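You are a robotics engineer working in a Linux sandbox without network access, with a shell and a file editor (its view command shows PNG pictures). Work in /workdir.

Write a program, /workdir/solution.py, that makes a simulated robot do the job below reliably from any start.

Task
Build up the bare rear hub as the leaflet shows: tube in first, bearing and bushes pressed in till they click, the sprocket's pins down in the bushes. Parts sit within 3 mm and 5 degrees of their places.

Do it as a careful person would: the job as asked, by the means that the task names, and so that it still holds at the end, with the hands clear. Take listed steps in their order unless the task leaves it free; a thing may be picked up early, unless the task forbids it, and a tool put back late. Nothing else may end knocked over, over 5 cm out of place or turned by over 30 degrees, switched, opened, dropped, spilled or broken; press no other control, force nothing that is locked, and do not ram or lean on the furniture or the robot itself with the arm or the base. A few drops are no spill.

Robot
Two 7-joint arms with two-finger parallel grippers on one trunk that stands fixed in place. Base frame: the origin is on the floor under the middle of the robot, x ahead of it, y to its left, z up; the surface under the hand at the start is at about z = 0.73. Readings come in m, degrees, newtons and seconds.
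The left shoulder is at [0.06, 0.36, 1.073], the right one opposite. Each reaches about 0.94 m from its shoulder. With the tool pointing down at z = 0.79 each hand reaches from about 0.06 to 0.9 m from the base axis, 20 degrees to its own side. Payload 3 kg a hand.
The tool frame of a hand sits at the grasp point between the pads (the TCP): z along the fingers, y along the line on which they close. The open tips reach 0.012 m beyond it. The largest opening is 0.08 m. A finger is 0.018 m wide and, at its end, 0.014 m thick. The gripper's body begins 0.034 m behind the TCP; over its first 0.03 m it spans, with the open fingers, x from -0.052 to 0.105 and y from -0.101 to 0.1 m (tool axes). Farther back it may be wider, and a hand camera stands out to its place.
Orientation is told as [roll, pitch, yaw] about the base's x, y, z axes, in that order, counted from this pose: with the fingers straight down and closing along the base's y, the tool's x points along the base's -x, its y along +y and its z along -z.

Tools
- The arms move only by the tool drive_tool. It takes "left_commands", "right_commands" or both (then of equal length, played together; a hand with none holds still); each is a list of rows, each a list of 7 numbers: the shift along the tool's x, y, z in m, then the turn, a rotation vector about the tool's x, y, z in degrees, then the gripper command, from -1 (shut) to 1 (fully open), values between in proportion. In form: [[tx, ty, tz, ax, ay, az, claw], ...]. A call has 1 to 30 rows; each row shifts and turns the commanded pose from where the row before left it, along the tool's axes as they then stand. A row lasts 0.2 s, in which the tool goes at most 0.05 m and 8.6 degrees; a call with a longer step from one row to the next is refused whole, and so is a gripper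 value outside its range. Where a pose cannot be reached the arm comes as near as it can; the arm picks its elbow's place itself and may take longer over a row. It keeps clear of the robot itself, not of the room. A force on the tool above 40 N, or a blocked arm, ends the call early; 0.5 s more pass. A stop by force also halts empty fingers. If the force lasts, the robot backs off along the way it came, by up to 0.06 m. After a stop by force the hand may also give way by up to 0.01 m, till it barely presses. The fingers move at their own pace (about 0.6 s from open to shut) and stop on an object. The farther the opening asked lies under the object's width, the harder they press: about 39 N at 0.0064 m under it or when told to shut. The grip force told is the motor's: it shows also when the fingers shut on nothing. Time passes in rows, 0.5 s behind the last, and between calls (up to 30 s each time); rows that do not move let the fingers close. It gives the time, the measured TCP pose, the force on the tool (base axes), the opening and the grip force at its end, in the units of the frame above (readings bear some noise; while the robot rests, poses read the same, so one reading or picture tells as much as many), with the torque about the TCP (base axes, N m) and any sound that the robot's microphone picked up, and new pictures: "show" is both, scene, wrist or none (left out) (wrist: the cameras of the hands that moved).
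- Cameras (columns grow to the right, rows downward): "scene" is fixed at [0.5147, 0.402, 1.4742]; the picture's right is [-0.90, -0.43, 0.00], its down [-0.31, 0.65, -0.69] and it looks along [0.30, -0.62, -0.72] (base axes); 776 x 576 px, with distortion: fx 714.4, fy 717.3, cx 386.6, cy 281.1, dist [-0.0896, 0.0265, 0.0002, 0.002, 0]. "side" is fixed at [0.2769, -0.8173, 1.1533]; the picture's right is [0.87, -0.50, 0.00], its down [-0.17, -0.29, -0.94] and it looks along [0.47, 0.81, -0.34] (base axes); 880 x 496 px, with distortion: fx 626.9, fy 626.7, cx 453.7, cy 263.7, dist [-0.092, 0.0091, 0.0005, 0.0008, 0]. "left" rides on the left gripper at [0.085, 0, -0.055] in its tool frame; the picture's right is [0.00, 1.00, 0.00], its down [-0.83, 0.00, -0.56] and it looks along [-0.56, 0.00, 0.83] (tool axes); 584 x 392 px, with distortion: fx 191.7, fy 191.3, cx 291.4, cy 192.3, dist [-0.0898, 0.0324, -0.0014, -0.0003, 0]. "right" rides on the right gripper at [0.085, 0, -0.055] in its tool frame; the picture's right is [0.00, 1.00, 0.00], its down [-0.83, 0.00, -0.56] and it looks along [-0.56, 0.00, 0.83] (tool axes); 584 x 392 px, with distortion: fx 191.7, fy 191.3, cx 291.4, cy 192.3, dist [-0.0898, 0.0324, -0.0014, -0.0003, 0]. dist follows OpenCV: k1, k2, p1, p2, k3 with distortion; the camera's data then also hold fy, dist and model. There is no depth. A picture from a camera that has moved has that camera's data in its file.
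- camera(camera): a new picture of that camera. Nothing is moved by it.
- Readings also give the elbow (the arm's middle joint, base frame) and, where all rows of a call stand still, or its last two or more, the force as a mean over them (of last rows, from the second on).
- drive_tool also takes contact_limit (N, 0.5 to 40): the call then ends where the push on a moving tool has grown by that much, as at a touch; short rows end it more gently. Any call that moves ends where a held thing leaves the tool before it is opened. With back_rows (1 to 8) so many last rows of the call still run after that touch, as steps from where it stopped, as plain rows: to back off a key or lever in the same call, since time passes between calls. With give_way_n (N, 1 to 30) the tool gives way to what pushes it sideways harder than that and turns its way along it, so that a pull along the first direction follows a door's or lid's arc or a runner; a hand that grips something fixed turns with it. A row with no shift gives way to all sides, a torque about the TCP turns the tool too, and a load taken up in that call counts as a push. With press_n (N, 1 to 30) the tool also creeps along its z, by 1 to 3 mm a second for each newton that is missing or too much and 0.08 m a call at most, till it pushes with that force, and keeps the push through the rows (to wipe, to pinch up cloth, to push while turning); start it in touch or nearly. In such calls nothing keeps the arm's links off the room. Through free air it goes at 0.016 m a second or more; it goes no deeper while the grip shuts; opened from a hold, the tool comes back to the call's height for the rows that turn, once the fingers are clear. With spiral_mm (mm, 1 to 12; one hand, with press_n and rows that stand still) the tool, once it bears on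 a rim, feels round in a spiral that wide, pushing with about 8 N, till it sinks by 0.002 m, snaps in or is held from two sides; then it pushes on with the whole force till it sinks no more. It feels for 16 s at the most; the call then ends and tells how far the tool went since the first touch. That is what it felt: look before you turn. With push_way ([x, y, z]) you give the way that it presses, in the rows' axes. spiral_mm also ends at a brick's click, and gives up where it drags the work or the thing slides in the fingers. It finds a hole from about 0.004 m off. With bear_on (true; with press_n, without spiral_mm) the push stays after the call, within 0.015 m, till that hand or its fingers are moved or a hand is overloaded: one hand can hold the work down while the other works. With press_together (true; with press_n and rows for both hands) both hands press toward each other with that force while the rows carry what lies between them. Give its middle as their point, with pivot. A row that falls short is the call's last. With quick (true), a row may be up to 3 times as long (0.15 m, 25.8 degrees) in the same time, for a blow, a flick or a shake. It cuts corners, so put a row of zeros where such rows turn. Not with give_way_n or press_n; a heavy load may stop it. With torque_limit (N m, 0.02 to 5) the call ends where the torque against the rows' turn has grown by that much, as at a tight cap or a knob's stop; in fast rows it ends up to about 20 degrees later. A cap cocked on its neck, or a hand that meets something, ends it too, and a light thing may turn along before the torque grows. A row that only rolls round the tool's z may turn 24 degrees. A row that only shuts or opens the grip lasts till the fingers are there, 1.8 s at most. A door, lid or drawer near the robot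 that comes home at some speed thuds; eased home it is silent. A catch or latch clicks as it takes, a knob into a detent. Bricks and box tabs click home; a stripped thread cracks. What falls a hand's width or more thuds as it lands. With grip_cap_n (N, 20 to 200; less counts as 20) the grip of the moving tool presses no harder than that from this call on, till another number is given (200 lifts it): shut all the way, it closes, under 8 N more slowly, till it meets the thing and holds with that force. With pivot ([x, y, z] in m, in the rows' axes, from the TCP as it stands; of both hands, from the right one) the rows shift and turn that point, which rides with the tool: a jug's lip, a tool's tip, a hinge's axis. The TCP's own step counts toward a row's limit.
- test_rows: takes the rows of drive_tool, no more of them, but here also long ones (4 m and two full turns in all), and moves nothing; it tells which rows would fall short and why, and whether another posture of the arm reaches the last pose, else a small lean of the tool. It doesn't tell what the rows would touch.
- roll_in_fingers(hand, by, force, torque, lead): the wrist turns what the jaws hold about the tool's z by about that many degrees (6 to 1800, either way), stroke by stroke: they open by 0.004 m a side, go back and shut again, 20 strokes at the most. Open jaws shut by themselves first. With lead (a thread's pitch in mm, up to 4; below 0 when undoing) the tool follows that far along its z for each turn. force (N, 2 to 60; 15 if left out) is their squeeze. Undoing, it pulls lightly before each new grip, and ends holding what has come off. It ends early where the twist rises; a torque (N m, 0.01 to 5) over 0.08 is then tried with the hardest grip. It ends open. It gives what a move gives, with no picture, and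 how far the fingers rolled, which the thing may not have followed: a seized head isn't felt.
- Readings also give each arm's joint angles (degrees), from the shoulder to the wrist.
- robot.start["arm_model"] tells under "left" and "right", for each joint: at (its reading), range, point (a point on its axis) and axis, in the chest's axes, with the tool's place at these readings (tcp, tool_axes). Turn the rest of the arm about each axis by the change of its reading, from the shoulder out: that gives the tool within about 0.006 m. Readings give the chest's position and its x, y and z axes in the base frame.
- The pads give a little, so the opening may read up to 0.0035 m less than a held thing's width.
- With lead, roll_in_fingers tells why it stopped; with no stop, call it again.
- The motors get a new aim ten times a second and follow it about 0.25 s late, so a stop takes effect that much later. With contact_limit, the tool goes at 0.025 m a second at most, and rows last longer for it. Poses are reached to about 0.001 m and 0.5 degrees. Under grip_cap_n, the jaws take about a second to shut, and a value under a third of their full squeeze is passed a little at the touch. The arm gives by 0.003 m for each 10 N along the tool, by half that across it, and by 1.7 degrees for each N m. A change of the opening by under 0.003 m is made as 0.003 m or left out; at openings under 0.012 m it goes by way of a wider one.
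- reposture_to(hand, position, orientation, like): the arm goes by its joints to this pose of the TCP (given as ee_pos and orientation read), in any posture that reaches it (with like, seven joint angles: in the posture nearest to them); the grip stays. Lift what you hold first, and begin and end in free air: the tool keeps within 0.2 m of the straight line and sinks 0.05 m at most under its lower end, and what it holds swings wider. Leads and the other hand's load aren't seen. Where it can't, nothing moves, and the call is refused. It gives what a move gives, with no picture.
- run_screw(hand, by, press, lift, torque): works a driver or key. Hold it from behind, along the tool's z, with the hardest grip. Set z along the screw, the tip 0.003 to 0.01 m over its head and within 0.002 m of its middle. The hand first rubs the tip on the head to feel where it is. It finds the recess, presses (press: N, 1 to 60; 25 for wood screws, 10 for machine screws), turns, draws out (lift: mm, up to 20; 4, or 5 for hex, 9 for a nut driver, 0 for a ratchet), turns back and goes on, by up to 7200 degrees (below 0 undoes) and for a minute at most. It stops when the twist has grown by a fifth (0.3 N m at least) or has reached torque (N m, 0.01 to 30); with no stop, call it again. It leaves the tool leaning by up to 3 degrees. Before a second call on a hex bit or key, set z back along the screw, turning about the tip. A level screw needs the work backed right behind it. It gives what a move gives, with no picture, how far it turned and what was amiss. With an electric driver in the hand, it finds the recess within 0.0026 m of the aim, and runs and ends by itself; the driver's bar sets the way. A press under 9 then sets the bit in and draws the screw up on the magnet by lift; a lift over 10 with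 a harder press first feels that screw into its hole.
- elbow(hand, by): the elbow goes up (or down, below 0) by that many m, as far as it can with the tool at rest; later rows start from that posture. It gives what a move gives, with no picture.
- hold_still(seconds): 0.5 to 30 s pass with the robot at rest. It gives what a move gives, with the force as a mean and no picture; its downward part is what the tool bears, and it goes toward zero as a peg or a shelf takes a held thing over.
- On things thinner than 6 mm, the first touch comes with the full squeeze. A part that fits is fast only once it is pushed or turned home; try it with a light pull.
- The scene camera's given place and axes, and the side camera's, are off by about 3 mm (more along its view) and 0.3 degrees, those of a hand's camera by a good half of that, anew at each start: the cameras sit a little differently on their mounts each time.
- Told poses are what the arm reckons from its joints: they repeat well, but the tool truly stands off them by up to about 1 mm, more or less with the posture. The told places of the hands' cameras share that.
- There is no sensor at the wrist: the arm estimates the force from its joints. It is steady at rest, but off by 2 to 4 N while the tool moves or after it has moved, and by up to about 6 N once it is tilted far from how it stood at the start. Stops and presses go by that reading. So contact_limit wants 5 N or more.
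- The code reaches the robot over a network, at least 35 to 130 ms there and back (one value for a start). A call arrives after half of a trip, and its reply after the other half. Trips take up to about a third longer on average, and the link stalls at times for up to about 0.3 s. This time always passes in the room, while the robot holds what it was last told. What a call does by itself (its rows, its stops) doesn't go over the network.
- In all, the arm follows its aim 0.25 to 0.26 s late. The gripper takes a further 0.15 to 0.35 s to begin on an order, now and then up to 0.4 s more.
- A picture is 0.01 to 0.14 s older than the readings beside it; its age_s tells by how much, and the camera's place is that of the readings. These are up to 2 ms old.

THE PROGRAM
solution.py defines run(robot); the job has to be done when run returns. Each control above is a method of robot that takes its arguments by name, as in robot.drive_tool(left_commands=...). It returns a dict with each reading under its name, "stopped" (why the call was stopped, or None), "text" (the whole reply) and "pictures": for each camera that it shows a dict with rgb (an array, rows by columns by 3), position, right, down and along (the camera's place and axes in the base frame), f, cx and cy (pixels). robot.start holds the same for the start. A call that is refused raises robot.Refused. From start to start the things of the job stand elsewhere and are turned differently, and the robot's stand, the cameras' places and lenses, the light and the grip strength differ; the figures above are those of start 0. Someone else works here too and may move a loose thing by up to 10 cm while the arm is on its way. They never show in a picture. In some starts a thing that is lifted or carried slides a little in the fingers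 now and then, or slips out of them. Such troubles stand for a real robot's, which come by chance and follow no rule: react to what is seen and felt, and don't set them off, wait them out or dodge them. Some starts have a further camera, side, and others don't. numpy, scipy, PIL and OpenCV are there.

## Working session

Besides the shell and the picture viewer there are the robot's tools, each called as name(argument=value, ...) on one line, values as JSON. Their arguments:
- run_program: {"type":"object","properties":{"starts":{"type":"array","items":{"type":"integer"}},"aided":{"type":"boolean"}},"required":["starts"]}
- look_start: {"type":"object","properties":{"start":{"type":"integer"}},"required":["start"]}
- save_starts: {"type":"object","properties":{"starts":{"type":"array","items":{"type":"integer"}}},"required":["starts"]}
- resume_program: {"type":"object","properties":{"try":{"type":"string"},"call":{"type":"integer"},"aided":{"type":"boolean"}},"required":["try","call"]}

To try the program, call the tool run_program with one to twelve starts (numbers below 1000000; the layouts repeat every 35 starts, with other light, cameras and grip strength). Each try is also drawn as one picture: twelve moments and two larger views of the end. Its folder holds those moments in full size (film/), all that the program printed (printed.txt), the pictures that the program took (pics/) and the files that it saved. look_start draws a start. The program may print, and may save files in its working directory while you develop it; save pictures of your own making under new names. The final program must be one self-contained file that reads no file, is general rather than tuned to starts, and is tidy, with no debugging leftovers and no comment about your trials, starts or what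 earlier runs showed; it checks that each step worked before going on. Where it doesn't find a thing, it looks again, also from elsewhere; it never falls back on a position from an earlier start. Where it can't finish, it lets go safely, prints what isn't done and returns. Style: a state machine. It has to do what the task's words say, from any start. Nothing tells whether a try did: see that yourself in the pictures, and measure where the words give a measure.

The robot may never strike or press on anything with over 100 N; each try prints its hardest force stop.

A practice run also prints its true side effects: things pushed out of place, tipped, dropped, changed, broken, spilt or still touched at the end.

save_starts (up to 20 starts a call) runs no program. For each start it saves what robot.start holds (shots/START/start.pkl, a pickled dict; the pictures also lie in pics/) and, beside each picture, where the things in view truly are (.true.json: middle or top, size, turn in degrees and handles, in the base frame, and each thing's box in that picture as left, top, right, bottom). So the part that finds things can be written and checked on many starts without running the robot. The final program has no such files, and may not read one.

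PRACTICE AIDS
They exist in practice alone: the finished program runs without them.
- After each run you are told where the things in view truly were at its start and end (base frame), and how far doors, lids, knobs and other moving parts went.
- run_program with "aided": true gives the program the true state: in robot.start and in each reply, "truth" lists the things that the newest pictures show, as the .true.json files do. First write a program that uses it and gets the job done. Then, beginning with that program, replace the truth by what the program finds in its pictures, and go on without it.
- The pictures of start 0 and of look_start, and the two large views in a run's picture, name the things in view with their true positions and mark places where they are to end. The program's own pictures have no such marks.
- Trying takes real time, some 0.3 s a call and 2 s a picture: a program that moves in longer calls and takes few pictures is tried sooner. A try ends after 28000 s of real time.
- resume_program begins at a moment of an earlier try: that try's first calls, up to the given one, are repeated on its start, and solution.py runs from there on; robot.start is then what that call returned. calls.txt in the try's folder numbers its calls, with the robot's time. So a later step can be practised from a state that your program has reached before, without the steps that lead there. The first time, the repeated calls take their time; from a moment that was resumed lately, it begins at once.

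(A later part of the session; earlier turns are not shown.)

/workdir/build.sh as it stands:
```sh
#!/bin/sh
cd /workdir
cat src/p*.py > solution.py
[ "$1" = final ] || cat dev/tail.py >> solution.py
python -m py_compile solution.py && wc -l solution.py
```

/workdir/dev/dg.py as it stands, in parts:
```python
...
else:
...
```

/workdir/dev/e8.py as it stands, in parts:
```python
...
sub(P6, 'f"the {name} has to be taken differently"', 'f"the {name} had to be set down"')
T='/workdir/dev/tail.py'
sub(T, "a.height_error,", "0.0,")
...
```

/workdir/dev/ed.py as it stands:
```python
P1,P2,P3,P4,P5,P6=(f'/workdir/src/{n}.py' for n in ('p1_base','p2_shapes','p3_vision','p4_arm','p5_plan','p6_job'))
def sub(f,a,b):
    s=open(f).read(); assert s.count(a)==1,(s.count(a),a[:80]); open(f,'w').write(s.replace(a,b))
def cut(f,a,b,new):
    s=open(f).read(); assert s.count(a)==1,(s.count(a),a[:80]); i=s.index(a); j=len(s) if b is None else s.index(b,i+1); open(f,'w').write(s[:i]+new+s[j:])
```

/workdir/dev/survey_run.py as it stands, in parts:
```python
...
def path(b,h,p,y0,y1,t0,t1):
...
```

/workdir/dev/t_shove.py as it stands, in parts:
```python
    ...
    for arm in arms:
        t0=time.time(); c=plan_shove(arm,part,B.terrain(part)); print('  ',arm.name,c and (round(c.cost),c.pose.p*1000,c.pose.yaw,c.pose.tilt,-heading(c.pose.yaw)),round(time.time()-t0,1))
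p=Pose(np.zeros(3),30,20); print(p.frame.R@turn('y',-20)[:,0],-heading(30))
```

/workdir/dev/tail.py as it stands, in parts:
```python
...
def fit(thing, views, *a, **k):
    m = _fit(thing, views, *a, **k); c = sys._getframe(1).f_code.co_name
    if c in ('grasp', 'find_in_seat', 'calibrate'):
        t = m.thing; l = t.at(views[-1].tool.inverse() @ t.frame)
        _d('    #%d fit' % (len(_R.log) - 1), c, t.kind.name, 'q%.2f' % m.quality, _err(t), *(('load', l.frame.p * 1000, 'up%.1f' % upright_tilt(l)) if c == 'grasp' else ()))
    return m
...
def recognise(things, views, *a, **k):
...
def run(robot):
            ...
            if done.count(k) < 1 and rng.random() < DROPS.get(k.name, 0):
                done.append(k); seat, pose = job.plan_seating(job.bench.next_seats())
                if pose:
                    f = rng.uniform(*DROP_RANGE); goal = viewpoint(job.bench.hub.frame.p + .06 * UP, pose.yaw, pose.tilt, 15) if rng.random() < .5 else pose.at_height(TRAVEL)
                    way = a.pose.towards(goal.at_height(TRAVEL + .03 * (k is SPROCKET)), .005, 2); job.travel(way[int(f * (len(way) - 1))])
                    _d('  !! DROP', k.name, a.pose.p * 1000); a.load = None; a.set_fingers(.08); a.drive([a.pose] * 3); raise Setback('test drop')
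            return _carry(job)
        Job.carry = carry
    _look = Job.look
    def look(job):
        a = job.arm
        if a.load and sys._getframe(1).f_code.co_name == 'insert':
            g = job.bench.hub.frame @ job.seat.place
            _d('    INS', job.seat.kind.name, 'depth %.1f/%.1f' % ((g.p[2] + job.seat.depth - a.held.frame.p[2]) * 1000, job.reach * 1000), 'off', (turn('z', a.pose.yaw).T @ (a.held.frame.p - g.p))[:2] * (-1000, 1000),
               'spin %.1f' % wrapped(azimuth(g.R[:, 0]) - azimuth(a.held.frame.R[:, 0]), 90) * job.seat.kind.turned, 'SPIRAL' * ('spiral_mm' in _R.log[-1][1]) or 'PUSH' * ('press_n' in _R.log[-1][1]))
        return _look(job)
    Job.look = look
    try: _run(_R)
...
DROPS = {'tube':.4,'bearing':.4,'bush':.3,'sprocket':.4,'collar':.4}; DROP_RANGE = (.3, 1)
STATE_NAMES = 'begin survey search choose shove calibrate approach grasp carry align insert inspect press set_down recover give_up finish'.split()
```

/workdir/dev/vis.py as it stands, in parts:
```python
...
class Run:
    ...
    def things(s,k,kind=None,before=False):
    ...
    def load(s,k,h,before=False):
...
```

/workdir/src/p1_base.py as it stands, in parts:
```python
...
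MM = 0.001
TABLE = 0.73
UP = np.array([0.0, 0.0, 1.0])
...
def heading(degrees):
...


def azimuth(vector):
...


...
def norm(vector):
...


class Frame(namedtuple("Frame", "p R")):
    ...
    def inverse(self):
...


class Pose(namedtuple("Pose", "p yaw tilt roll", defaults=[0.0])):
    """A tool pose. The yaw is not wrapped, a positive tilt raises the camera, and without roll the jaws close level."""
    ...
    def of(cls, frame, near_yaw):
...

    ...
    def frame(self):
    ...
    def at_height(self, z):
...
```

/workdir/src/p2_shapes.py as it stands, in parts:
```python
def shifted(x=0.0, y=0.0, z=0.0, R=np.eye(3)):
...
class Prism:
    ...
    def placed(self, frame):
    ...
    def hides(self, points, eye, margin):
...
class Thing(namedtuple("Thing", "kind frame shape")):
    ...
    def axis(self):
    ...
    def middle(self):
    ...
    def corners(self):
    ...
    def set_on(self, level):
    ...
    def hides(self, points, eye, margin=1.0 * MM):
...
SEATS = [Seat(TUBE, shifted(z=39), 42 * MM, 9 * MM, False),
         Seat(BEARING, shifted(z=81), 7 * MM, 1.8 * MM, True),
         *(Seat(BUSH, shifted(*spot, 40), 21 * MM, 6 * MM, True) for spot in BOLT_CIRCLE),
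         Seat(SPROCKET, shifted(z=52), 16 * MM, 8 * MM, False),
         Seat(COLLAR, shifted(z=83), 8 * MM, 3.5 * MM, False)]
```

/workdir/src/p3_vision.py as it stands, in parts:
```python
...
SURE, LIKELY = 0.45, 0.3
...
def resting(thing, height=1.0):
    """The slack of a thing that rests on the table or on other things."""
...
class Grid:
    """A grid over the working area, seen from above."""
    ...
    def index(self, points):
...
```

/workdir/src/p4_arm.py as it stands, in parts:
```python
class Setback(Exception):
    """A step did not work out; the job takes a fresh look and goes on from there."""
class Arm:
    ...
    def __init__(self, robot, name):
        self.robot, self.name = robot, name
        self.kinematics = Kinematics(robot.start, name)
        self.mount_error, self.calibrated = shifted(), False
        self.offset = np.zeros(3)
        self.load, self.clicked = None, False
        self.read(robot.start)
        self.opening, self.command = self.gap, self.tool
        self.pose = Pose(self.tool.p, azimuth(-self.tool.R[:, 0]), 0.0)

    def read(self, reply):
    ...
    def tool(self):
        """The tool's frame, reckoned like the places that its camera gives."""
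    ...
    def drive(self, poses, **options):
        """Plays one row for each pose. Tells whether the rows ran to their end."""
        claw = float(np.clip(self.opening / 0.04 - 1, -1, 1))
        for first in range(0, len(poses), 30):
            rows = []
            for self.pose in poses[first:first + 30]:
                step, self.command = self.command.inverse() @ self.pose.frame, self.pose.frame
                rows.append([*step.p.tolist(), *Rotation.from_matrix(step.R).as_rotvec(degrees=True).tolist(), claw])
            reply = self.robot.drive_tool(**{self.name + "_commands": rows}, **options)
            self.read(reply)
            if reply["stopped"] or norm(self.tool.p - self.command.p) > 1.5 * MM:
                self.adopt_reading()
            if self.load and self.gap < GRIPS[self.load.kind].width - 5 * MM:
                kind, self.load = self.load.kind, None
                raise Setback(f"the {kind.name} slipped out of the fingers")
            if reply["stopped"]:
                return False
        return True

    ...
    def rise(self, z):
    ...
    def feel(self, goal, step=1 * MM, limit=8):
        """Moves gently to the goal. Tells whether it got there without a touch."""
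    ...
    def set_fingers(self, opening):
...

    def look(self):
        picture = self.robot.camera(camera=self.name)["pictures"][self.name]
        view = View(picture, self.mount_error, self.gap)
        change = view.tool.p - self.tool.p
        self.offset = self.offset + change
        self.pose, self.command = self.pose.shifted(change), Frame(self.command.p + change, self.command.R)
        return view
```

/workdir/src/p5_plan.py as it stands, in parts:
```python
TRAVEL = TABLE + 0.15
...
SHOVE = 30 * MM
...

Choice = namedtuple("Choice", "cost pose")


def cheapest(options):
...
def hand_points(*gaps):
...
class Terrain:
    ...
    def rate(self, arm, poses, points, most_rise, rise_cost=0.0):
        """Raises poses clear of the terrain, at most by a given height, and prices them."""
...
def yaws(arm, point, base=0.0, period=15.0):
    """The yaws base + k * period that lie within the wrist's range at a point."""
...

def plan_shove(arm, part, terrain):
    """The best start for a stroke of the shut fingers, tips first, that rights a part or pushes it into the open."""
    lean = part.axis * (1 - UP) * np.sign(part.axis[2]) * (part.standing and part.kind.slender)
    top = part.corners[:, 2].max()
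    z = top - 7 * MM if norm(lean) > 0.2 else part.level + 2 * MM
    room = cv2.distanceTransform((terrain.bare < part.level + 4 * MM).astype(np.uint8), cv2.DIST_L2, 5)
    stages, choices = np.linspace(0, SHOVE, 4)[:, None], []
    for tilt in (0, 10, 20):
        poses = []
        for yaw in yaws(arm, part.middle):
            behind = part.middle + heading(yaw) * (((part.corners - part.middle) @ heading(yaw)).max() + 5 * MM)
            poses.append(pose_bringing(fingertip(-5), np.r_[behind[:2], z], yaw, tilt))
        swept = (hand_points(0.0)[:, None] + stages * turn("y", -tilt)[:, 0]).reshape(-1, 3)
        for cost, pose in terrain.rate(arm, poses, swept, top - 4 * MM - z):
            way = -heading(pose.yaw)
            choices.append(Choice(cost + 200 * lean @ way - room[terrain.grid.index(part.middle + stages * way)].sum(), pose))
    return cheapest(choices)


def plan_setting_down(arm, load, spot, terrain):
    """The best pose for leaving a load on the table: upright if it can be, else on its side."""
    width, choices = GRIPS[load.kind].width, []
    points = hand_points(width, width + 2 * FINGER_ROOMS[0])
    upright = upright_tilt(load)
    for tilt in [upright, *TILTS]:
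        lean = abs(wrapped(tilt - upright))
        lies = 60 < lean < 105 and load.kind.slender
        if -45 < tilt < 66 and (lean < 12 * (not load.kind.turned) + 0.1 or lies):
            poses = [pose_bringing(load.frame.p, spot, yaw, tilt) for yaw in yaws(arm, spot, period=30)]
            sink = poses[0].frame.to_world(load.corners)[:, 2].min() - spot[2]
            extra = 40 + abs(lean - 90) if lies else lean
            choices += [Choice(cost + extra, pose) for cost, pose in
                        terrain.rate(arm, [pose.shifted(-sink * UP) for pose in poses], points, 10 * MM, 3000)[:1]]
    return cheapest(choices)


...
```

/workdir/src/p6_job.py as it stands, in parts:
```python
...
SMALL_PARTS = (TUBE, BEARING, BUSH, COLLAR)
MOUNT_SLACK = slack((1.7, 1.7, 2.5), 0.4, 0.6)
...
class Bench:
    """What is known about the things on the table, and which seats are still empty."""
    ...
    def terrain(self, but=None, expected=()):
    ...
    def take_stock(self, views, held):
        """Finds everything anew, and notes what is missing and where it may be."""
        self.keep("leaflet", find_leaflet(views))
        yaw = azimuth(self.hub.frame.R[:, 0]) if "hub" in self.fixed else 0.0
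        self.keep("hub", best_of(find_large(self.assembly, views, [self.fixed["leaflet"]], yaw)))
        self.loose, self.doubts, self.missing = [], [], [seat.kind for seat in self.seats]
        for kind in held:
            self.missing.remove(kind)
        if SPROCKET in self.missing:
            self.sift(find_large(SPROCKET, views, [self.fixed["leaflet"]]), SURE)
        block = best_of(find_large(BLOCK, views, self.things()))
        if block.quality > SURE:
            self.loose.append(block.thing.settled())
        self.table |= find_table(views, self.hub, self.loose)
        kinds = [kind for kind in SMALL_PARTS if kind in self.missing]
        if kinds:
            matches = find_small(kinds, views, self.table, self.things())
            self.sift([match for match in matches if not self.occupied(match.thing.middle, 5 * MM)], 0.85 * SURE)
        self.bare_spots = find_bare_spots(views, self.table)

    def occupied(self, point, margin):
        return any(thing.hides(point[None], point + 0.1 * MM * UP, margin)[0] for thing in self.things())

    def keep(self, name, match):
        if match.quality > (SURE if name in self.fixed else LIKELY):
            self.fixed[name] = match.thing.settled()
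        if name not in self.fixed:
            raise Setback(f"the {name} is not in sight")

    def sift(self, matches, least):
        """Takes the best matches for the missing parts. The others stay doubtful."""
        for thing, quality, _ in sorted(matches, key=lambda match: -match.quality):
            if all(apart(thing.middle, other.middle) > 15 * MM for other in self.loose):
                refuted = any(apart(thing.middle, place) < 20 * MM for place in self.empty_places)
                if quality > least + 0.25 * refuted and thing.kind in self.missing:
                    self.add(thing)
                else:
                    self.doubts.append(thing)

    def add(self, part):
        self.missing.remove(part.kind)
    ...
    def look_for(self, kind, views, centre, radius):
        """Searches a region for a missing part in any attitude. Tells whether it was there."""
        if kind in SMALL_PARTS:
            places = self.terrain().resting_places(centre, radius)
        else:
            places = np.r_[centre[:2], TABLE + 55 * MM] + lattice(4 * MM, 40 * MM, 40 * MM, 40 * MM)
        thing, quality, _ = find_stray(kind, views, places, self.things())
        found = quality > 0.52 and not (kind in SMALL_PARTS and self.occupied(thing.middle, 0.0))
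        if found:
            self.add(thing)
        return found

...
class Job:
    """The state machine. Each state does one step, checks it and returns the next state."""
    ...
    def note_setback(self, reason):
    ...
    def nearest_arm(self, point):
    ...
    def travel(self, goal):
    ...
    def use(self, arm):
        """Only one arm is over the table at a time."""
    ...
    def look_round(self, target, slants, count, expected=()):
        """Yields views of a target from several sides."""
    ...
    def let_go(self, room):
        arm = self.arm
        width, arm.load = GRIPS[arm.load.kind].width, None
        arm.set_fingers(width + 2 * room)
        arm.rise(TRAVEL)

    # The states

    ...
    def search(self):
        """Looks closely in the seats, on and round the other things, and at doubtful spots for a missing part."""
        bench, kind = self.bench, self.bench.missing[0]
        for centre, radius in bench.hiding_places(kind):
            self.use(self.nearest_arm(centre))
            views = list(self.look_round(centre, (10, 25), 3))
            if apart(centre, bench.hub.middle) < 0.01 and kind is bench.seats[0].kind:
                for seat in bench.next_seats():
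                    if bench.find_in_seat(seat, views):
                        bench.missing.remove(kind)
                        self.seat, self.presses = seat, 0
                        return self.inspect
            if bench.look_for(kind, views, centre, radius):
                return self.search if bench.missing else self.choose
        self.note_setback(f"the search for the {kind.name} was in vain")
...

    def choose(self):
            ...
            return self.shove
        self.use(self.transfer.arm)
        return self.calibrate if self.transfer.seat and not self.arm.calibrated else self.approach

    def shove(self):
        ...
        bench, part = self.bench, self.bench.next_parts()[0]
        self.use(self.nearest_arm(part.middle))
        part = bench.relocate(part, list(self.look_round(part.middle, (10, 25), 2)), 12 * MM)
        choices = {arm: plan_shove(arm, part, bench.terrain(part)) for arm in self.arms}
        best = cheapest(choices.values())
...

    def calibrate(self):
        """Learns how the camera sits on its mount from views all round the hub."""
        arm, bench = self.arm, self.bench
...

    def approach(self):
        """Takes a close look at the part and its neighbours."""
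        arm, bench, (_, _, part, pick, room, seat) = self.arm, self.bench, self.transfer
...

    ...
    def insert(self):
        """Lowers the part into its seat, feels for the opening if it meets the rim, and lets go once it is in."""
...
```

```bash
cd /workdir && cat > dev/e9.py <<'EOF'
from ed import *
cut(P5, "def plan_shove(", "def plan_setting_down(", '''def plan_shove(arm, part, terrain):
    """The best stroke of the shut fingers that rights a leaning part, or pushes a part into the open."""
    lean = part.axis * (1 - UP) * np.sign(part.axis[2]) * (part.standing and part.kind.slender)
    top = part.corners[:, 2].max()
    level = top - 8 * MM if norm(lean) > 0.2 else part.level + 2 * MM
    room = cv2.distanceTransform((terrain.bare < part.level + 4 * MM).astype(np.uint8), cv2.DIST_L2, 5)
    hand, stages, strokes = hand_points(0.0), np.linspace(0, SHOVE, 4)[:, None], []
    for tilt, side in itertools.product((0, 15, 30), (0, 90, 180, 270)):
        R = Pose(np.zeros(3), 0.0, tilt).frame.R
        forward, heights = heading(side) @ R, hand @ R[2]
        front = (hand[heights < heights.min() + top - level] @ forward).max()
        poses = []
        for yaw in yaws(arm, part.middle):
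            way = heading(yaw + side)
            behind = part.middle - way * (((part.middle - part.corners) @ way).max() + front + 5 * MM)
            poses.append(Pose(behind, yaw, tilt).at_height(level - heights.min()))
        swept = (hand[:, None] + stages * forward).reshape(-1, 3)
        for cost, pose in terrain.rate(arm, poses, swept, top - level - 5 * MM):
            way = heading(pose.yaw + side)
            openness = room[terrain.grid.index(part.middle + stages * way)].sum()
            strokes.append(Stroke(cost + 200 * lean @ way - openness, arm, pose, way))
    return cheapest(strokes)


''')
sub(P5, 'Choice = namedtuple("Choice", "cost pose")\n', 'Choice = namedtuple("Choice", "cost pose")\nStroke = namedtuple("Stroke", "cost arm start way")\n')
cut(P6, "        choices = {arm: plan_shove(", "        arm.rise(TRAVEL)\n        arm.set_fingers(0.05)\n        self.note_setback(f\"the {part", '''        stroke = cheapest(plan_shove(arm, part, bench.terrain(part)) for arm in self.arms)
        if stroke is None:
            raise Setback(f"the {part.kind.name} is out of reach")
        _, arm, start, way = stroke
        self.use(arm)
        arm.set_fingers(0.0)
        self.travel(start.shifted(30 * MM * UP))
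        if arm.feel(start, 2 * MM):
            arm.feel(start.shifted(SHOVE * way), 2 * MM)
            arm.feel(arm.pose.shifted(-3 * MM * way))
''')
sub('/workdir/dev/t_shove.py', "c.pose.p*1000,c.pose.yaw,c.pose.tilt,-heading(c.pose.yaw)", "c.start.p*1000,c.start.yaw,c.start.tilt,c.way")
EOF
cd dev && python e9.py && cd .. && ./build.sh && cd dev && python t_shove.py; python dg.py 015_start41 3 | cut -c1-150 | head -16;  python dg.py 015_start42 2 | cut -c1-150 | head -24
```

```text
1727 solution.py
015_start45 [702.3  45.6 738.2] [-0.9  0.4 -0. ] [790.3 -84.5 774. ] [('bush', array([679.2,  10.8, 744. ])), ('bush', array([710.1,  79.4, 744. ]))]
 crowd (np.float64(0.7160017176171634), 'left', array([710.1,  79.4, 744. ]))
   left (-82, array([666.2,  66.4, 745.9]), 60.0, 15, array([ 0.9, -0.5,  0. ])) 0.2
   right (-80, array([669. ,  64.8, 751.8]), 150.0, 15, array([ 0.9, -0.5,  0. ])) 0.2
014_start32 [811.6 -85.7 797.6] [ 0.7 -0.1  0.7] [ 782.  -115.4  774. ] []
 crowd None
   left (-46, array([829.1, -55.4, 822.3]), -210.0, 30, array([-0.5, -0.9,  0. ])) 0.3
   right (-145, array([838.4, -92.8, 822.3]), 165.0, 30, array([-1. ,  0.3,  0. ])) 0.2
014_start29 [ 785.  -136.1  746.1] [ 0.1  0.6 -0.8] [791.  -48.4 774. ] []
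 crowd None
   left None 0.1
   right (-48, array([ 752.8, -136.1,  764.9]), -90.0, 15, array([1., 0., 0.])) 0.2
[-0.9 -0.5  0. ] [-0.9 -0.5 -0. ]
#36 hub q0.90 [746.3 13.8 773.9] err[-0.7 0.8 -0.1] tilt0 188
#39 cl tube q0.36 err[5.4 2. 6.9] tilt2 MOVED [-4.3 0.3 46.2] up10.6
#39 hub q0.91 [746.3 14. 774. ] err[-0.7 1. -0. ] tilt0 188 135
!! the tube has shifted in the fingers
#42 cl tube q0.51 err[-2.8 -0.3 -1. ] tilt5 MOVED [-18.1 -0.1 49.7] up20.5
#42 hub q0.90 [746.4 13.8 774. ] err[-0.6 0.8 -0. ] tilt0 188 147
!! the tube has shifted in the fingers
#49 r 30 [745.1 13.2 860.2] F [-2.8, 2.4, 0.8] g 0.0155 stop 12
#50 r 4 {'press_n': 10} [746.1 13.4 860. ] F [-4.8, 1.1, 9.7] g 0.0155
#51 r 4 {'press_n': 10, 'spiral_mm': 3} [745.7 13. 858. ] F [-3.0, 2.7, 8.3] g 0.0155
INS tube depth 4.2/30.6 off [0.5 0.4] SPIRAL
#52 cl tube q0.40 err[-3. 0.5 -1.6] tilt3 MOVED [-19. -0. 47.6] up21.5
!! the tube did not go in
!! DROP tube [698.9 1.1 880. ]
!! test drop
#115 relocate bearing q0.88 [803.2 133.5 735. ] err[-0.8 0.5 0. ] tilt0
#173 l 12 [649.6 52.1 758.1] F [-1.6, 0.0, 1.8] g 0.0469
#175 fit grasp bush q0.83 err[-0.3 -0. -0.1] tilt0 load [-8.9 0.4 26.6] up19.8
!! DROP bush [712.3 48.9 880.7]
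!! test drop
#235 r 12 [592.5 102.4 743.8] F [1.2, 0.2, 1.9] g 0.0478
#237 fit grasp bush q0.50 err[-0. 0.6 -0.9] tilt90 load [19.9 0.5 5.5] up-79.9
set_down #238 t828 right
#241 r 18 [604. -3.9 756.8] F [0.1, 0.6, 1.3] g 0.0221 stop 12
!! the bush has to be taken differently
#263 r 12 [601.7 -2.7 745.3] F [0.6, 0.4, 2.7] g 0.0481
#265 fit grasp bush q0.42 err[ 2. 0.3 -0. ] tilt90 load [-6.8 0.4 -1.6] up134.8
set_down #266 t952 right
#268 elbow [5.7, 43.9, 21.4, 83.9, -0.1, 86.2, -154.2]
#270 r 18 [596.1 -94.6 753.6] F [1.0, 0.5, -0.4] g 0.0227
!! the bush has to be taken differently
#292 fit grasp bush q0.79 err[-0.3 -0. -0.1] tilt0 load [-6.5 0.5 26.7] up15.1
#293 l 10 {} [596.5 -94.3 810.8] F [-0.2, -0.5, 0.9] g 0.0 stop 4 the held thing left the tool; the comman
!! the bush slipped out of the fingers
#315 l 12 [ 585.1 -111.4 745.7] F [0.7, 0.2, 3.1] g 0.048
#317 fit grasp bush q0.36 err[-0.6 -0.9 -0.1] tilt90 load [-18.8 0.4 14.7] up60.2
set_down #318 t1182 left
#321 l 18 [622.9 -6.1 752.9] F [0.2, -0.3, 2.1] g 0.0227
!! the bush has to be taken differently
#388 l 4 {'press_n': 10} [775.2 18.3 834.1] F [1.6, -3.8, -5.0] g 0.0548
```

```bash
cd /workdir && python - <<'EOF'
import sys; sys.path.insert(0,'dev')
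from ed import *
T='/workdir/dev/tail.py'
sub(T,"    _look = Job.look\n","""    _init = Bench.__init__
    def init(b):
        _init(b)
        for i in PREFILL:
            b.seats = [o for o in b.seats if o is not SEATS[i]]; b.assembly.shape = b.assembly.shape + [p.placed(SEATS[i].place) for p in SEATS[i].kind.shape]
    Bench.__init__ = init
    _look = Job.look
""")
s=open(T).read(); import re
s=re.sub(r"(?m)^DROPS = .*$","DROPS = {}; DROP_RANGE = (.3, 1); PREFILL = []",s); open(T,'w').write(s)
import pickle
S=pickle.load(open('runs/014_start32/snaps.pkl','rb')); print([(s[0],s[1],s[4]) for s in S if 225<s[1]<240])
EOF
./build.sh; sed -n 35,40p runs/015_start45/calls.txt | cut -c1-150; sed -n 225,231p runs/014_start32/calls.txt | cut -c1-150
```

```text
[('inspect', 227, [0, 1, 2, 4, 5]), ('choose', 227, [0, 1, 2, 4, 5]), ('recover', 228, [0, 1, 2, 4, 5]), ('survey', 237, [0, 1, 2, 4, 5])]
1733 solution.py
35 80.9 s drive_tool
36 82.5 s drive_tool
37 83.6 s drive_tool
38 86.5 s drive_tool
39 86.6 s camera
40 89.1 s drive_tool
225 413.6 s drive_tool
226 414.9 s drive_tool
227 414.9 s camera
228 419.4 s drive_tool
229 424.2 s drive_tool
230 424.3 s camera
231 426.8 s drive_tool
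```

resume_program(try="runs/015_start45", call=37, aided=true)

```text
start 45: the program ran to its end; ended at 849 s after 408 calls; force stops 0; side effects: none; picture: runs/016_start45/film.png
truly, at the start (base frame, m): bare rear hub middle [0.791, -0.084, 0.774], turned -87.0 degrees; black bearing spacer tube middle [0.638, 0.178, 0.751], turned -178.0 degrees; rear sprocket middle [0.632, -0.27, 0.749], turned -154.0 degrees; axle collar middle [0.664, -0.05, 0.742], turned -94.0 degrees; sealed wheel bearing middle [0.836, 0.146, 0.735], turned -48.0 degrees; rubber cush bush middle [0.781, 0.209, 0.744], turned -111.0 degrees; rubber cush bush middle [0.678, 0.012, 0.744], turned 121.0 degrees; rubber cush bush middle [0.796, 0.073, 0.744], turned 171.0 degrees; rubber cush bush middle [0.71, 0.081, 0.744], turned 5.0 degrees; collar block middle [0.775, -0.22, 0.737], turned -90.0 degrees
truly, at the end (base frame, m): bare rear hub middle [0.789, -0.084, 0.774], turned -87.0 degrees; black bearing spacer tube middle [0.788, -0.083, 0.79], turned 93.0 degrees; rear sprocket middle [0.789, -0.083, 0.801], turned -87.0 degrees; axle collar middle [0.789, -0.083, 0.825], turned -72.0 degrees; sealed wheel bearing middle [0.789, -0.084, 0.816], turned -107.0 degrees; rubber cush bush middle [0.759, -0.057, 0.784], turned -141.0 degrees; rubber cush bush middle [0.818, -0.11, 0.784], turned 75.0 degrees; rubber cush bush middle [0.815, -0.054, 0.784], turned 155.0 degrees; rubber cush bush middle [0.762, -0.113, 0.784], turned -176.0 degrees; blue plastic tray middle [0.76, 0.495, 0.745], turned -90.0 degrees
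Setback: row 1 steps farther than a row can; nothing moved.
Setback: row 1 steps farther than a row can; nothing moved.
Setback: the bush had to be set down.
Setback: the bush had to be set down.
Setback: the tube did not go in.
Setback: the bearing is not where it was.
Setback: the sprocket has shifted in the fingers.
Setback: the collar slipped out of the fingers.
The hub is built up.
```

```bash
cd /workdir && cat > dev/e10.py <<'EOF'
from ed import *
sub(P4, "        self.pose = Pose(self.tool.p, azimuth(-self.tool.R[:, 0]), 0.0)\n", "        self.pose = Pose.of(self.tool, azimuth(-self.tool.R[:, 0]))\n")
cut(P4, "            rows = []\n", "            self.read(reply)\n", '''            batch = poses[first:first + 30]
            frames = [self.command, *(pose.frame for pose in batch)]
            steps = (before.inverse() @ after for before, after in zip(frames, frames[1:]))
            rows = [[*p.tolist(), *Rotation.from_matrix(R).as_rotvec(degrees=True).tolist(), claw] for p, R in steps]
            reply = self.robot.drive_tool(**{self.name + "_commands": rows}, **options)
            self.pose, self.command = batch[-1], frames[-1]
''')
EOF
cd dev && python e10.py && cd .. && sed -i 's/PREFILL = \[\]/PREFILL = [0, 1, 2, 4, 5]/' dev/tail.py && ./build.sh; python dev/dg.py 016_start45 8 | cut -c1-150 | grep -B9 "did not go in"; python dev/dg.py 016_start45 3 | cut -c1-150 | grep -B3 "shifted"
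```

```text
1734 solution.py
!! the bush had to be set down
#94 cl tube q0.54 err[-0.5 -1.1 3.8] tilt0 MOVED [-22.5 0. 22.3] up58.3
#94 hub q0.84 [790.3 -84.6 774. ] err[-0.7 -0.6 -0. ] tilt0 177
#97 cl tube q0.39 err[ 0.6 -1. 3.4] tilt2
#97 hub q0.88 [790.3 -84.6 774. ] err[-0.7 -0.6 0. ] tilt0 177 97
insert #97 t300 right reach9.0 y135 t58
#101 r 12 [785.6 -78.3 833. ] F [1.7, 3.8, 3.4] g 0.0158
INS tube depth 8.6/9.0 off [ 0.3 -0.4]
#102 cl tube q0.20 err[-0.2 -0.6 3.5] tilt2
!! the tube did not go in
#342 hub q0.86 [788.5 -84.7 774. ] err[-0.5 -0.7 -0. ] tilt0 430
#345 cl sprocket q0.61 err[-0.9 -1.4 0.1] tilt0 MOVED [-13.4 0.3 46.8] up15.9
#345 hub q0.87 [788.5 -84.7 774. ] err[-0.5 -0.7 -0. ] tilt0 430 14
!! the sprocket has shifted in the fingers
```

resume_program(try="runs/014_start32", call=227, aided=true)

```text
start 32: the program ran to its end; ended at 1724 s after 303 calls; force stops 0; side effects: none; picture: runs/017_start32/film.png
truly, at the start (base frame, m): bare rear hub middle [0.784, -0.116, 0.774], turned -83.0 degrees; black bearing spacer tube middle [0.855, -0.241, 0.751], turned 42.0 degrees; rear sprocket middle [0.621, -0.305, 0.749], turned 7.0 degrees; axle collar middle [0.848, 0.033, 0.742], turned -138.0 degrees; sealed wheel bearing middle [0.584, -0.181, 0.735], turned -53.0 degrees; rubber cush bush middle [0.645, 0.068, 0.744], turned 69.0 degrees; rubber cush bush middle [0.646, -0.194, 0.744], turned 68.0 degrees; rubber cush bush middle [0.614, -0.066, 0.744], turned 23.0 degrees; rubber cush bush middle [0.663, -0.133, 0.744], turned 108.0 degrees; collar block middle [0.775, -0.27, 0.737], turned -90.0 degrees
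truly, at the end (base frame, m): bare rear hub middle [0.784, -0.116, 0.774], turned -83.0 degrees; black bearing spacer tube middle [0.783, -0.117, 0.79], turned 42.0 degrees; rear sprocket middle [0.621, -0.305, 0.749], turned 7.0 degrees; axle collar middle [0.848, 0.033, 0.742], turned -138.0 degrees; sealed wheel bearing middle [0.784, -0.116, 0.816], turned 22.0 degrees; rubber cush bush middle [0.759, -0.148, 0.784], turned -82.0 degrees; rubber cush bush middle [0.752, -0.092, 0.784], turned -36.0 degrees; rubber cush bush middle [0.813, -0.086, 0.798], turned 76.0 degrees; rubber cush bush middle [0.815, -0.141, 0.784], turned 93.0 degrees; blue plastic tray middle [0.76, 0.445, 0.745], turned -90.0 degrees
Setback: the bush is not where it was.
Setback: the bush is not where it was.
Setback: the search for the bush was in vain.
Setback: the bush is not in sight.
Setback: the search for the bush was in vain.
Setback: the bush is not in sight.
Setback: the search for the bush was in vain.
Setback: the bush is not in sight.
Setback: the search for the bush was in vain.
Setback: the bush is not in sight.
Setback: the bush had to be shoved.
Not done: bush, sprocket, collar.
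```

```bash
cd /workdir && python dev/dg.py 017_start32 0 400 | cut -c1-150 | grep -v "^survey\|^lea\|elbow" | head -75
```

```text
begin #0 t0 left
shove #11 t44 left
#16 relocate bush q0.06 [ 955.4 -312.9 744. ] err[ 140.4 -171.9 -40. ] tilt0
#16 relocate bush q0.06 [ 955.4 -312.9 744. ] err[ 140.4 -171.9 -40. ] tilt0
!! the bush is not where it was
search #25 t112 left
#33 fit find_in_seat bush q0.11 err[-7.7 3. 7.9] tilt50
#33 stray bush q0.56 [812. -85.2 792.8] tilt49 err[-1. 0.8 -5.2] tilt50 n69176 t100
shove #33 t256 right
#37 relocate bush q0.53 [813. -85.3 793.8] err[ 0. 0.7 -4.2] tilt50
!! the bush is not where it was
search #47 t333 left
#54 fit find_in_seat bush q0.14 err[-5.3 1.5 7. ] tilt50
#54 stray bush q0.50 [812.1 -84.4 792.8] tilt51 err[-0.9 1.6 -5.2] tilt50 n69430 t80
#56 stray bush q0.00 [ 995.9 -309.6 820. ] tilt90 err[ 180.9 -168.6 36. ] tilt0 n4434 t3
#64 stray bush q0.19 [495.4 190.3 762.4] tilt68 err[-256.6 282.3 -21.6] tilt0 n4822 t12
#70 stray bush q0.22 [500.6 18.4 777.6] tilt83 err[-251.4 110.4 -6.4] tilt0 n4796 t8
#78 stray bush q0.24 [ 619.9 -311.1 774.6] tilt89 err[-139.1 -163.1 -9.4] tilt0 n44873 t74
#86 stray bush q0.11 [ 762.7 -307.6 734.4] tilt100 err[ 3.7 -159.6 -49.6] tilt0 n18123 t32
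#94 stray bush q0.32 [870.2 34.7 753. ] tilt92 err[ 57.2 120.7 -45. ] tilt50 n7691 t18
!! the search for the bush was in vain
!! the bush is not in sight
search #103 t837 right
#109 fit find_in_seat bush q0.10 err[-7.6 2.3 8.3] tilt50
#109 stray bush q0.49 [812.3 -84.2 793.6] tilt50 err[-0.7 1.8 -4.4] tilt50 n69331 t90
#115 stray bush q0.15 [ 829.2 -405.8 742.2] tilt88 err[ 14.2 -264.8 -41.8] tilt0 n4991 t9
#121 stray bush q0.30 [ 847.9 -426.1 773.3] tilt76 err[ 32.9 -285.1 -10.7] tilt0 n4973 t5
#128 stray bush q0.20 [ 819.4 -418.1 762.7] tilt94 err[ 60.4 -270.1 -21.3] tilt0 n5233 t8
#134 stray bush q0.24 [ 620.4 -304.8 773.4] tilt37 err[-138.6 -156.8 -10.6] tilt0 n44850 t67
#140 stray bush q0.20 [ 780.4 -309.3 740.7] tilt90 err[ 21.4 -161.3 -43.3] tilt0 n18045 t24
#148 stray bush q0.33 [870.1 36.2 748.1] tilt89 err[ 57.1 122.2 -49.9] tilt50 n7641 t7
!! the search for the bush was in vain
!! the bush is not in sight
search #159 t1313 right
#165 fit find_in_seat bush q0.08 err[-7.8 2.9 7.6] tilt50
#165 stray bush q0.50 [812. -84.8 793. ] tilt50 err[-1. 1.2 -5. ] tilt50 n69180 t72
#173 stray bush q0.29 [897.5 217.6 746.6] tilt89 err[ 84.5 303.6 -51.4] tilt50 n4809 t7
#181 stray bush q0.23 [ 760.1 -415.2 733.9] tilt94 err[ 1.1 -267.2 -50.1] tilt0 n5103 t8
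#188 stray bush q0.32 [895. 217.1 737.5] tilt86 err[ 82. 303.1 -60.5] tilt50 n4796 t13
#195 stray bush q0.24 [ 620. -304.4 773.1] tilt39 err[-139. -156.4 -10.9] tilt0 n44855 t71
#203 stray bush q0.11 [ 787.2 -300.8 765.1] tilt8 err[ 28.2 -152.8 -18.9] tilt0 n18003 t27
#211 stray bush q0.31 [869.9 41. 747.7] tilt88 err[ 56.9 127. -50.3] tilt50 n7579 t15
!! the search for the bush was in vain
!! the bush is not in sight
search #221 t1885 right
#227 fit find_in_seat bush q0.16 err[-3.2 1.3 -9.9] tilt50
#227 stray bush q0.51 [812.1 -84.6 793.9] tilt50 err[-0.9 1.4 -4.1] tilt50 n69287 t88
#229 stray bush q0.00 [ 999.2 -310.9 817.5] tilt90 err[ 184.2 -169.9 33.5] tilt0 n5642 t2
#231 stray bush q0.00 [ 994.5 -313.1 820. ] tilt90 err[ 179.5 -172.1 36. ] tilt0 n5633 t4
#239 stray bush q0.23 [505.2 33.3 729.9] tilt92 err[-246.8 125.3 -54.1] tilt0 n5095 t5
#247 stray bush q0.24 [ 619.9 -311.3 775.2] tilt86 err[-139.1 -163.3 -8.8] tilt0 n44868 t46
#255 stray bush q0.15 [ 804.8 -260.4 734.9] tilt89 err[ -10.2 -119.4 -49.1] tilt0 n18087 t36
#263 stray bush q0.31 [869.8 37.1 746.7] tilt89 err[ 56.8 123.1 -51.3] tilt50 n7658 t10
!! the search for the bush was in vain
!! the bush is not in sight
search #272 t2300 right
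#278 fit find_in_seat bush q0.17 err[ -3.3 1.4 -12.5] tilt50
#278 stray bush q0.51 [812.1 -84.1 794. ] tilt50 err[-0.9 1.9 -4. ] tilt50 n69338 t101
#284 stray bush q0.14 [ 823.6 -409.3 754.6] tilt111 err[ 8.6 -268.3 -29.4] tilt0 n5272 t4
#290 stray bush q0.26 [ 778.7 -412.5 763.1] tilt107 err[ 19.7 -264.5 -20.9] tilt0 n5147 t4
#292 stray bush q0.60 [ 964.5 -414. 757.8] tilt91 err[ 149.5 -273. -26.2] tilt0 n4635 t1
shove #292 t2481 right
#294 relocate bush q0.61 [ 964.6 -414. 757.2] err[ 149.6 -273. -26.8] tilt0
#298 r 16 [ 934.7 -415. 778.6] F [-1.3, 2.8, 1.5] g 0.0
#299 r 16 [ 939.1 -414.9 778.5] F [-2.0, 2.2, 1.6] g 0.0
!! the bush had to be shoved
give_up #302 t2499 right
end t2502 calls 304 sim 1724.0
```

```bash
cd /workdir && cat > dev/e11.py <<'EOF'
from ed import *
cut(P6, "    def calibrate(self):\n", "    def approach(self):\n", "")
sub(P6, '''    def look(self):
''', '''    def engage(self, arm):
        """Hands close work to an arm. The first time, views all round the hub tell how its camera is mounted."""
        self.use(arm)
        if arm.calibrated:
            return
        bench = self.bench
        views, others = list(self.look_round(bench.hub.frame.p + 0.06 * UP, (0, 25), 4)), bench.things(bench.hub)
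        if len(views) > 1:
            hub = recognise([bench.hub], views, 8 * MM, others).thing.set_on(TABLE)
            match = fit(hub, views, resting(hub, 0), others, mount=MOUNT_SLACK, reaches=(4, 3, 2, 1.5, 1.2, 1.2))
            if match.quality < SURE:
                raise Setback("the hub is not where it was")
            bench.fixed["hub"], arm.mount_error, arm.calibrated = match.thing, match.mount, True

    def look(self):
''')
sub(P6, '''        self.use(self.transfer.arm)
        return self.calibrate if self.transfer.seat and not self.arm.calibrated else self.approach
''', '''        self.engage(self.transfer.arm)
        return self.approach
''')
sub(P6, "self.use(self.nearest_arm(centre))", "self.engage(self.nearest_arm(centre))")
sub(P6, "self.use(self.nearest_arm(part.middle))", "self.engage(self.nearest_arm(part.middle))")
sub(P6, '''            self.sift([match for match in matches if not self.occupied(match.thing.middle, 5 * MM)], 0.85 * SURE)
''', '''            self.sift([match for match in matches if self.possible(match.thing, 5 * MM)], 0.85 * SURE)
''')
cut(P6, "    def occupied(self, point, margin):\n", "    def keep(", '''    def possible(self, part, margin):
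        """Whether a part can be where it seems to be: over the table and, if it is small, not in another thing."""
        inside = (thing.hides(part.middle[None], part.middle + 0.1 * MM * UP, margin)[0] for thing in self.things())
        return self.table[Grid(2 * MM).index(part.middle)] and not (part.kind in SMALL_PARTS and any(inside))

''')
sub(P6, "found = quality > 0.52 and not (kind in SMALL_PARTS and self.occupied(thing.middle, 0.0))", "found = quality > 0.52 and self.possible(thing, 0.0)")
sub(P6, '''                else:
                    self.doubts.append(thing)
''', '''                elif quality > 0.2:
                    self.doubts.append(thing)
''')
T='/workdir/dev/tail.py'
sub(T,"shove calibrate approach","shove approach"); sub(T,"'find_in_seat', 'calibrate')","'find_in_seat', 'engage')")
EOF
cd dev && python e11.py && cd .. && ./build.sh; grep -n "Grid(2 \* MM)" src/*
```

```text
1738 solution.py
src/p3_vision.py:289:    grid = Grid(2 * MM)
src/p3_vision.py:300:    grid, matches = Grid(2 * MM), []
src/p3_vision.py:311:    grid = Grid(2 * MM)
src/p6_job.py:30:        self.table = np.zeros(Grid(2 * MM).cells.shape[:2], np.uint8)
src/p6_job.py:79:        return self.table[Grid(2 * MM).index(part.middle)] and not (part.kind in SMALL_PARTS and any(inside))
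```

```bash
cd /workdir; cat dev/tail.py; cat build.sh; wc -l src/*
```

```text
# ---- development only
import pickle, time, traceback, sys
class _Rec:
    def __init__(s, robot):
        s._r = robot; s.log = [('start', {}, robot.start)]; s.start = robot.start; s.Refused = robot.Refused
        s.t0 = time.time(); s.truth = robot.start.get('truth')
    def __getattr__(s, n):
        f = getattr(s._r, n)
        def g(**kw):
            if time.time() - s.t0 > 3600: raise RuntimeError('dev time cap')
            r = f(**kw); s.log.append((n, kw, r))
            if r.get('truth'): s.truth = r['truth']
            if n == 'drive_tool':
                h = 'left' if 'left_commands' in kw else 'right'
                o = {k: v for k, v in kw.items() if 'commands' not in k and k != 'push_way'}
                extra = [l for l in r['text'].splitlines() if 'heard' in l or 'spiral' in l or 'felt' in l]
                if o or r['stopped'] or extra:
                    _d('    #%d' % (len(s.log) - 1), h[0], len(kw[h + '_commands']), o, np.array(r[h + '_ee_pos']) * 1000, 'F', r[h + '_ft_force'], 'g', r[h + '_finger_gap'], (r['stopped'] or '')[:70], *extra)
            elif n != 'camera': _d('    #%d' % (len(s.log) - 1), n, r[kw['hand'] + '_joint angles'])
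            return r
        return g
_f = open('diag.txt', 'w')
np.set_printoptions(precision=1, suppress=True, linewidth=200)
def _d(*a):
    print(*a, file=_f, flush=True)
def _err(t):
    c = [x for x in (_R.truth or []) if x['name'].split()[-1] == t.kind.name]
    if not c: return ''
    x = min(c, key=lambda x: norm(t.middle - x['centre']))
    return 'err%s tilt%s' % ((t.middle - x['centre']) * 1000, x.get('tilt'))
_fit = fit
def fit(thing, views, *a, **k):
    m = _fit(thing, views, *a, **k); c = sys._getframe(1).f_code.co_name
    if c in ('grasp', 'find_in_seat', 'engage'):
        t = m.thing; l = t.at(views[-1].tool.inverse() @ t.frame)
        _d('    #%d fit' % (len(_R.log) - 1), c, t.kind.name, 'q%.2f' % m.quality, _err(t), *(('load', l.frame.p * 1000, 'up%.1f' % upright_tilt(l)) if c == 'grasp' else ()))
    return m
_fis = Bench.find_in_seat
def _fis2(b, seat, views):
    t = _fis(b, seat, views)
    if seat.kind is TUBE: _d('    #%d seat tube' % (len(_R.log) - 1), t and _err(t))
    return t
Bench.find_in_seat = _fis2
_fif = find_in_fingers
def find_in_fingers(held, view, others):
    m = _fif(held, view, others); t = m.thing; l = t.at(view.tool.inverse() @ t.frame)
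    _d('    #%d cl' % (len(_R.log) - 1), t.kind.name, 'q%.2f' % m.quality, _err(t), *(('MOVED', l.frame.p * 1000, 'up%.1f' % upright_tilt(l)) if t is not held else ()))
    return m
_fs = find_stray
def find_stray(kind, views, places, others):
    t0 = time.time(); m = _fs(kind, views, places, others)
    _d('    #%d stray' % (len(_R.log) - 1), kind.name, 'q%.2f' % m.quality, m.thing.middle * 1000, 'tilt%.0f' % math.degrees(math.acos(np.clip(m.thing.axis[2], -1, 1))), _err(m.thing), 'n%d t%d' % (len(places), time.time() - t0))
    return m
_recognise = recognise
def recognise(things, views, *a, **k):
    m = _recognise(things, views, *a, **k); c = sys._getframe(1).f_code.co_name
    if c in ('relocate', 'relocate_hub') or c == 'check_neighbours' and m.quality < .5:
        _d('    #%d' % (len(_R.log) - 1), c, m.thing.kind.name, 'q%.2f' % m.quality, m.thing.middle * 1000, _err(m.thing), *([len(v.contours(m.thing, a[1])[0]) for v in views] if c == 'relocate_hub' else ()))
    return m
_run = run
def run(robot):
    global _R
    _R = _Rec(robot); t0 = time.time(); snaps = []
    def wrap(name):
        f = getattr(Job, name)
        def g(job):
            t = job.transfer
            _d('%s #%d t%d' % (name, len(_R.log) - 1, time.time() - t0), job.arm.name if job.arm else '',
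               *((t.part.kind.name, t.part.middle * 1000, 'c%.1f y%.0f t%.0f r%.0f room%.0f' % (t.cost, t.pick.yaw, t.pick.tilt, t.pick.roll, t.room * 1000), t.seat and t.seat.place.p * 1000) if t and name in ('approach', 'grasp') else ()),
               *(('reach%.1f y%.0f t%.0f' % (job.reach * 1000, job.arm.pose.yaw, job.arm.pose.tilt),) if name == 'insert' else ()))
            try: return f(job)
            finally:
                if name == 'survey': _d('   ', *['%s%s' % (t.kind.name[:3], (t.middle * 1000).round()) for t in job.bench.things()], 'missing', [k.name for k in job.bench.missing])
                snaps.append((name, len(_R.log) - 1, [(t.kind.name, t.frame.p, t.frame.R) for t in job.bench.things()],
                              {a.name: (tuple(a.mount_error), 0.0, a.load and (a.load.kind.name, *a.load.frame)) for a in job.arms}, [i for i, s in enumerate(SEATS) if not any(s is o for o in job.bench.seats)]))
        setattr(Job, name, g)
    for name in STATE_NAMES: wrap(name)
    _ns = Job.note_setback
    def ns(job, reason): _d('  !!', reason); _ns(job, reason)
    Job.note_setback = ns
    if DROPS:
        rng = np.random.default_rng(int(robot.start['pictures']['left']['rgb'].sum()) % 100000); done = []
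        _carry = Job.carry
        def carry(job):
            a = job.arm; k = a.load.kind
            if done.count(k) < 1 and rng.random() < DROPS.get(k.name, 0):
                done.append(k); seat, pose = job.plan_seating(job.bench.next_seats())
                if pose:
                    f = rng.uniform(*DROP_RANGE); goal = viewpoint(job.bench.hub.frame.p + .06 * UP, pose.yaw, pose.tilt, 15) if rng.random() < .5 else pose.at_height(TRAVEL)
                    way = a.pose.towards(goal.at_height(TRAVEL + .03 * (k is SPROCKET)), .005, 2); job.travel(way[int(f * (len(way) - 1))])
                    _d('  !! DROP', k.name, a.pose.p * 1000); a.load = None; a.set_fingers(.08); a.drive([a.pose] * 3); raise Setback('test drop')
            return _carry(job)
        Job.carry = carry
    _init = Bench.__init__
    def init(b):
        _init(b)
        for i in PREFILL:
            b.seats = [o for o in b.seats if o is not SEATS[i]]; b.assembly.shape = b.assembly.shape + [p.placed(SEATS[i].place) for p in SEATS[i].kind.shape]
    Bench.__init__ = init
    _look = Job.look
    def look(job):
        a = job.arm
        if a.load and sys._getframe(1).f_code.co_name == 'insert':
            g = job.bench.hub.frame @ job.seat.place
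            _d('    INS', job.seat.kind.name, 'depth %.1f/%.1f' % ((g.p[2] + job.seat.depth - a.held.frame.p[2]) * 1000, job.reach * 1000), 'off', (turn('z', a.pose.yaw).T @ (a.held.frame.p - g.p))[:2] * (-1000, 1000),
               'spin %.1f' % wrapped(azimuth(g.R[:, 0]) - azimuth(a.held.frame.R[:, 0]), 90) * job.seat.kind.turned, 'SPIRAL' * ('spiral_mm' in _R.log[-1][1]) or 'PUSH' * ('press_n' in _R.log[-1][1]))
        return _look(job)
    Job.look = look
    try: _run(_R)
    except Exception: _d(traceback.format_exc()); print('CRASH', traceback.format_exc()[-300:])
    finally:
        _d('end t%d' % (time.time() - t0), 'calls', len(_R.log), 'sim', [r['time_s'] for _, _, r in _R.log if 'time_s' in r][-1])
        for _, _, r in _R.log[1:]:
            for p in r.get('pictures', {}).values(): p['rgb'] = None
        pickle.dump(_R.log, open('log.pkl', 'wb')); pickle.dump(snaps, open('snaps.pkl', 'wb'))
DROPS = {}; DROP_RANGE = (.3, 1); PREFILL = [0, 1, 2, 4, 5]
STATE_NAMES = 'begin survey search choose shove approach grasp carry align insert inspect press set_down recover give_up finish'.split()
#!/bin/sh
cd /workdir
cat src/p*.py > solution.py
[ "$1" = final ] || cat dev/tail.py >> solution.py
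python -m py_compile solution.py && wc -l solution.py
  123 src/p1_base.py
  234 src/p2_shapes.py
  314 src/p3_vision.py
  111 src/p4_arm.py
  264 src/p5_plan.py
  573 src/p6_job.py
 1619 total
```

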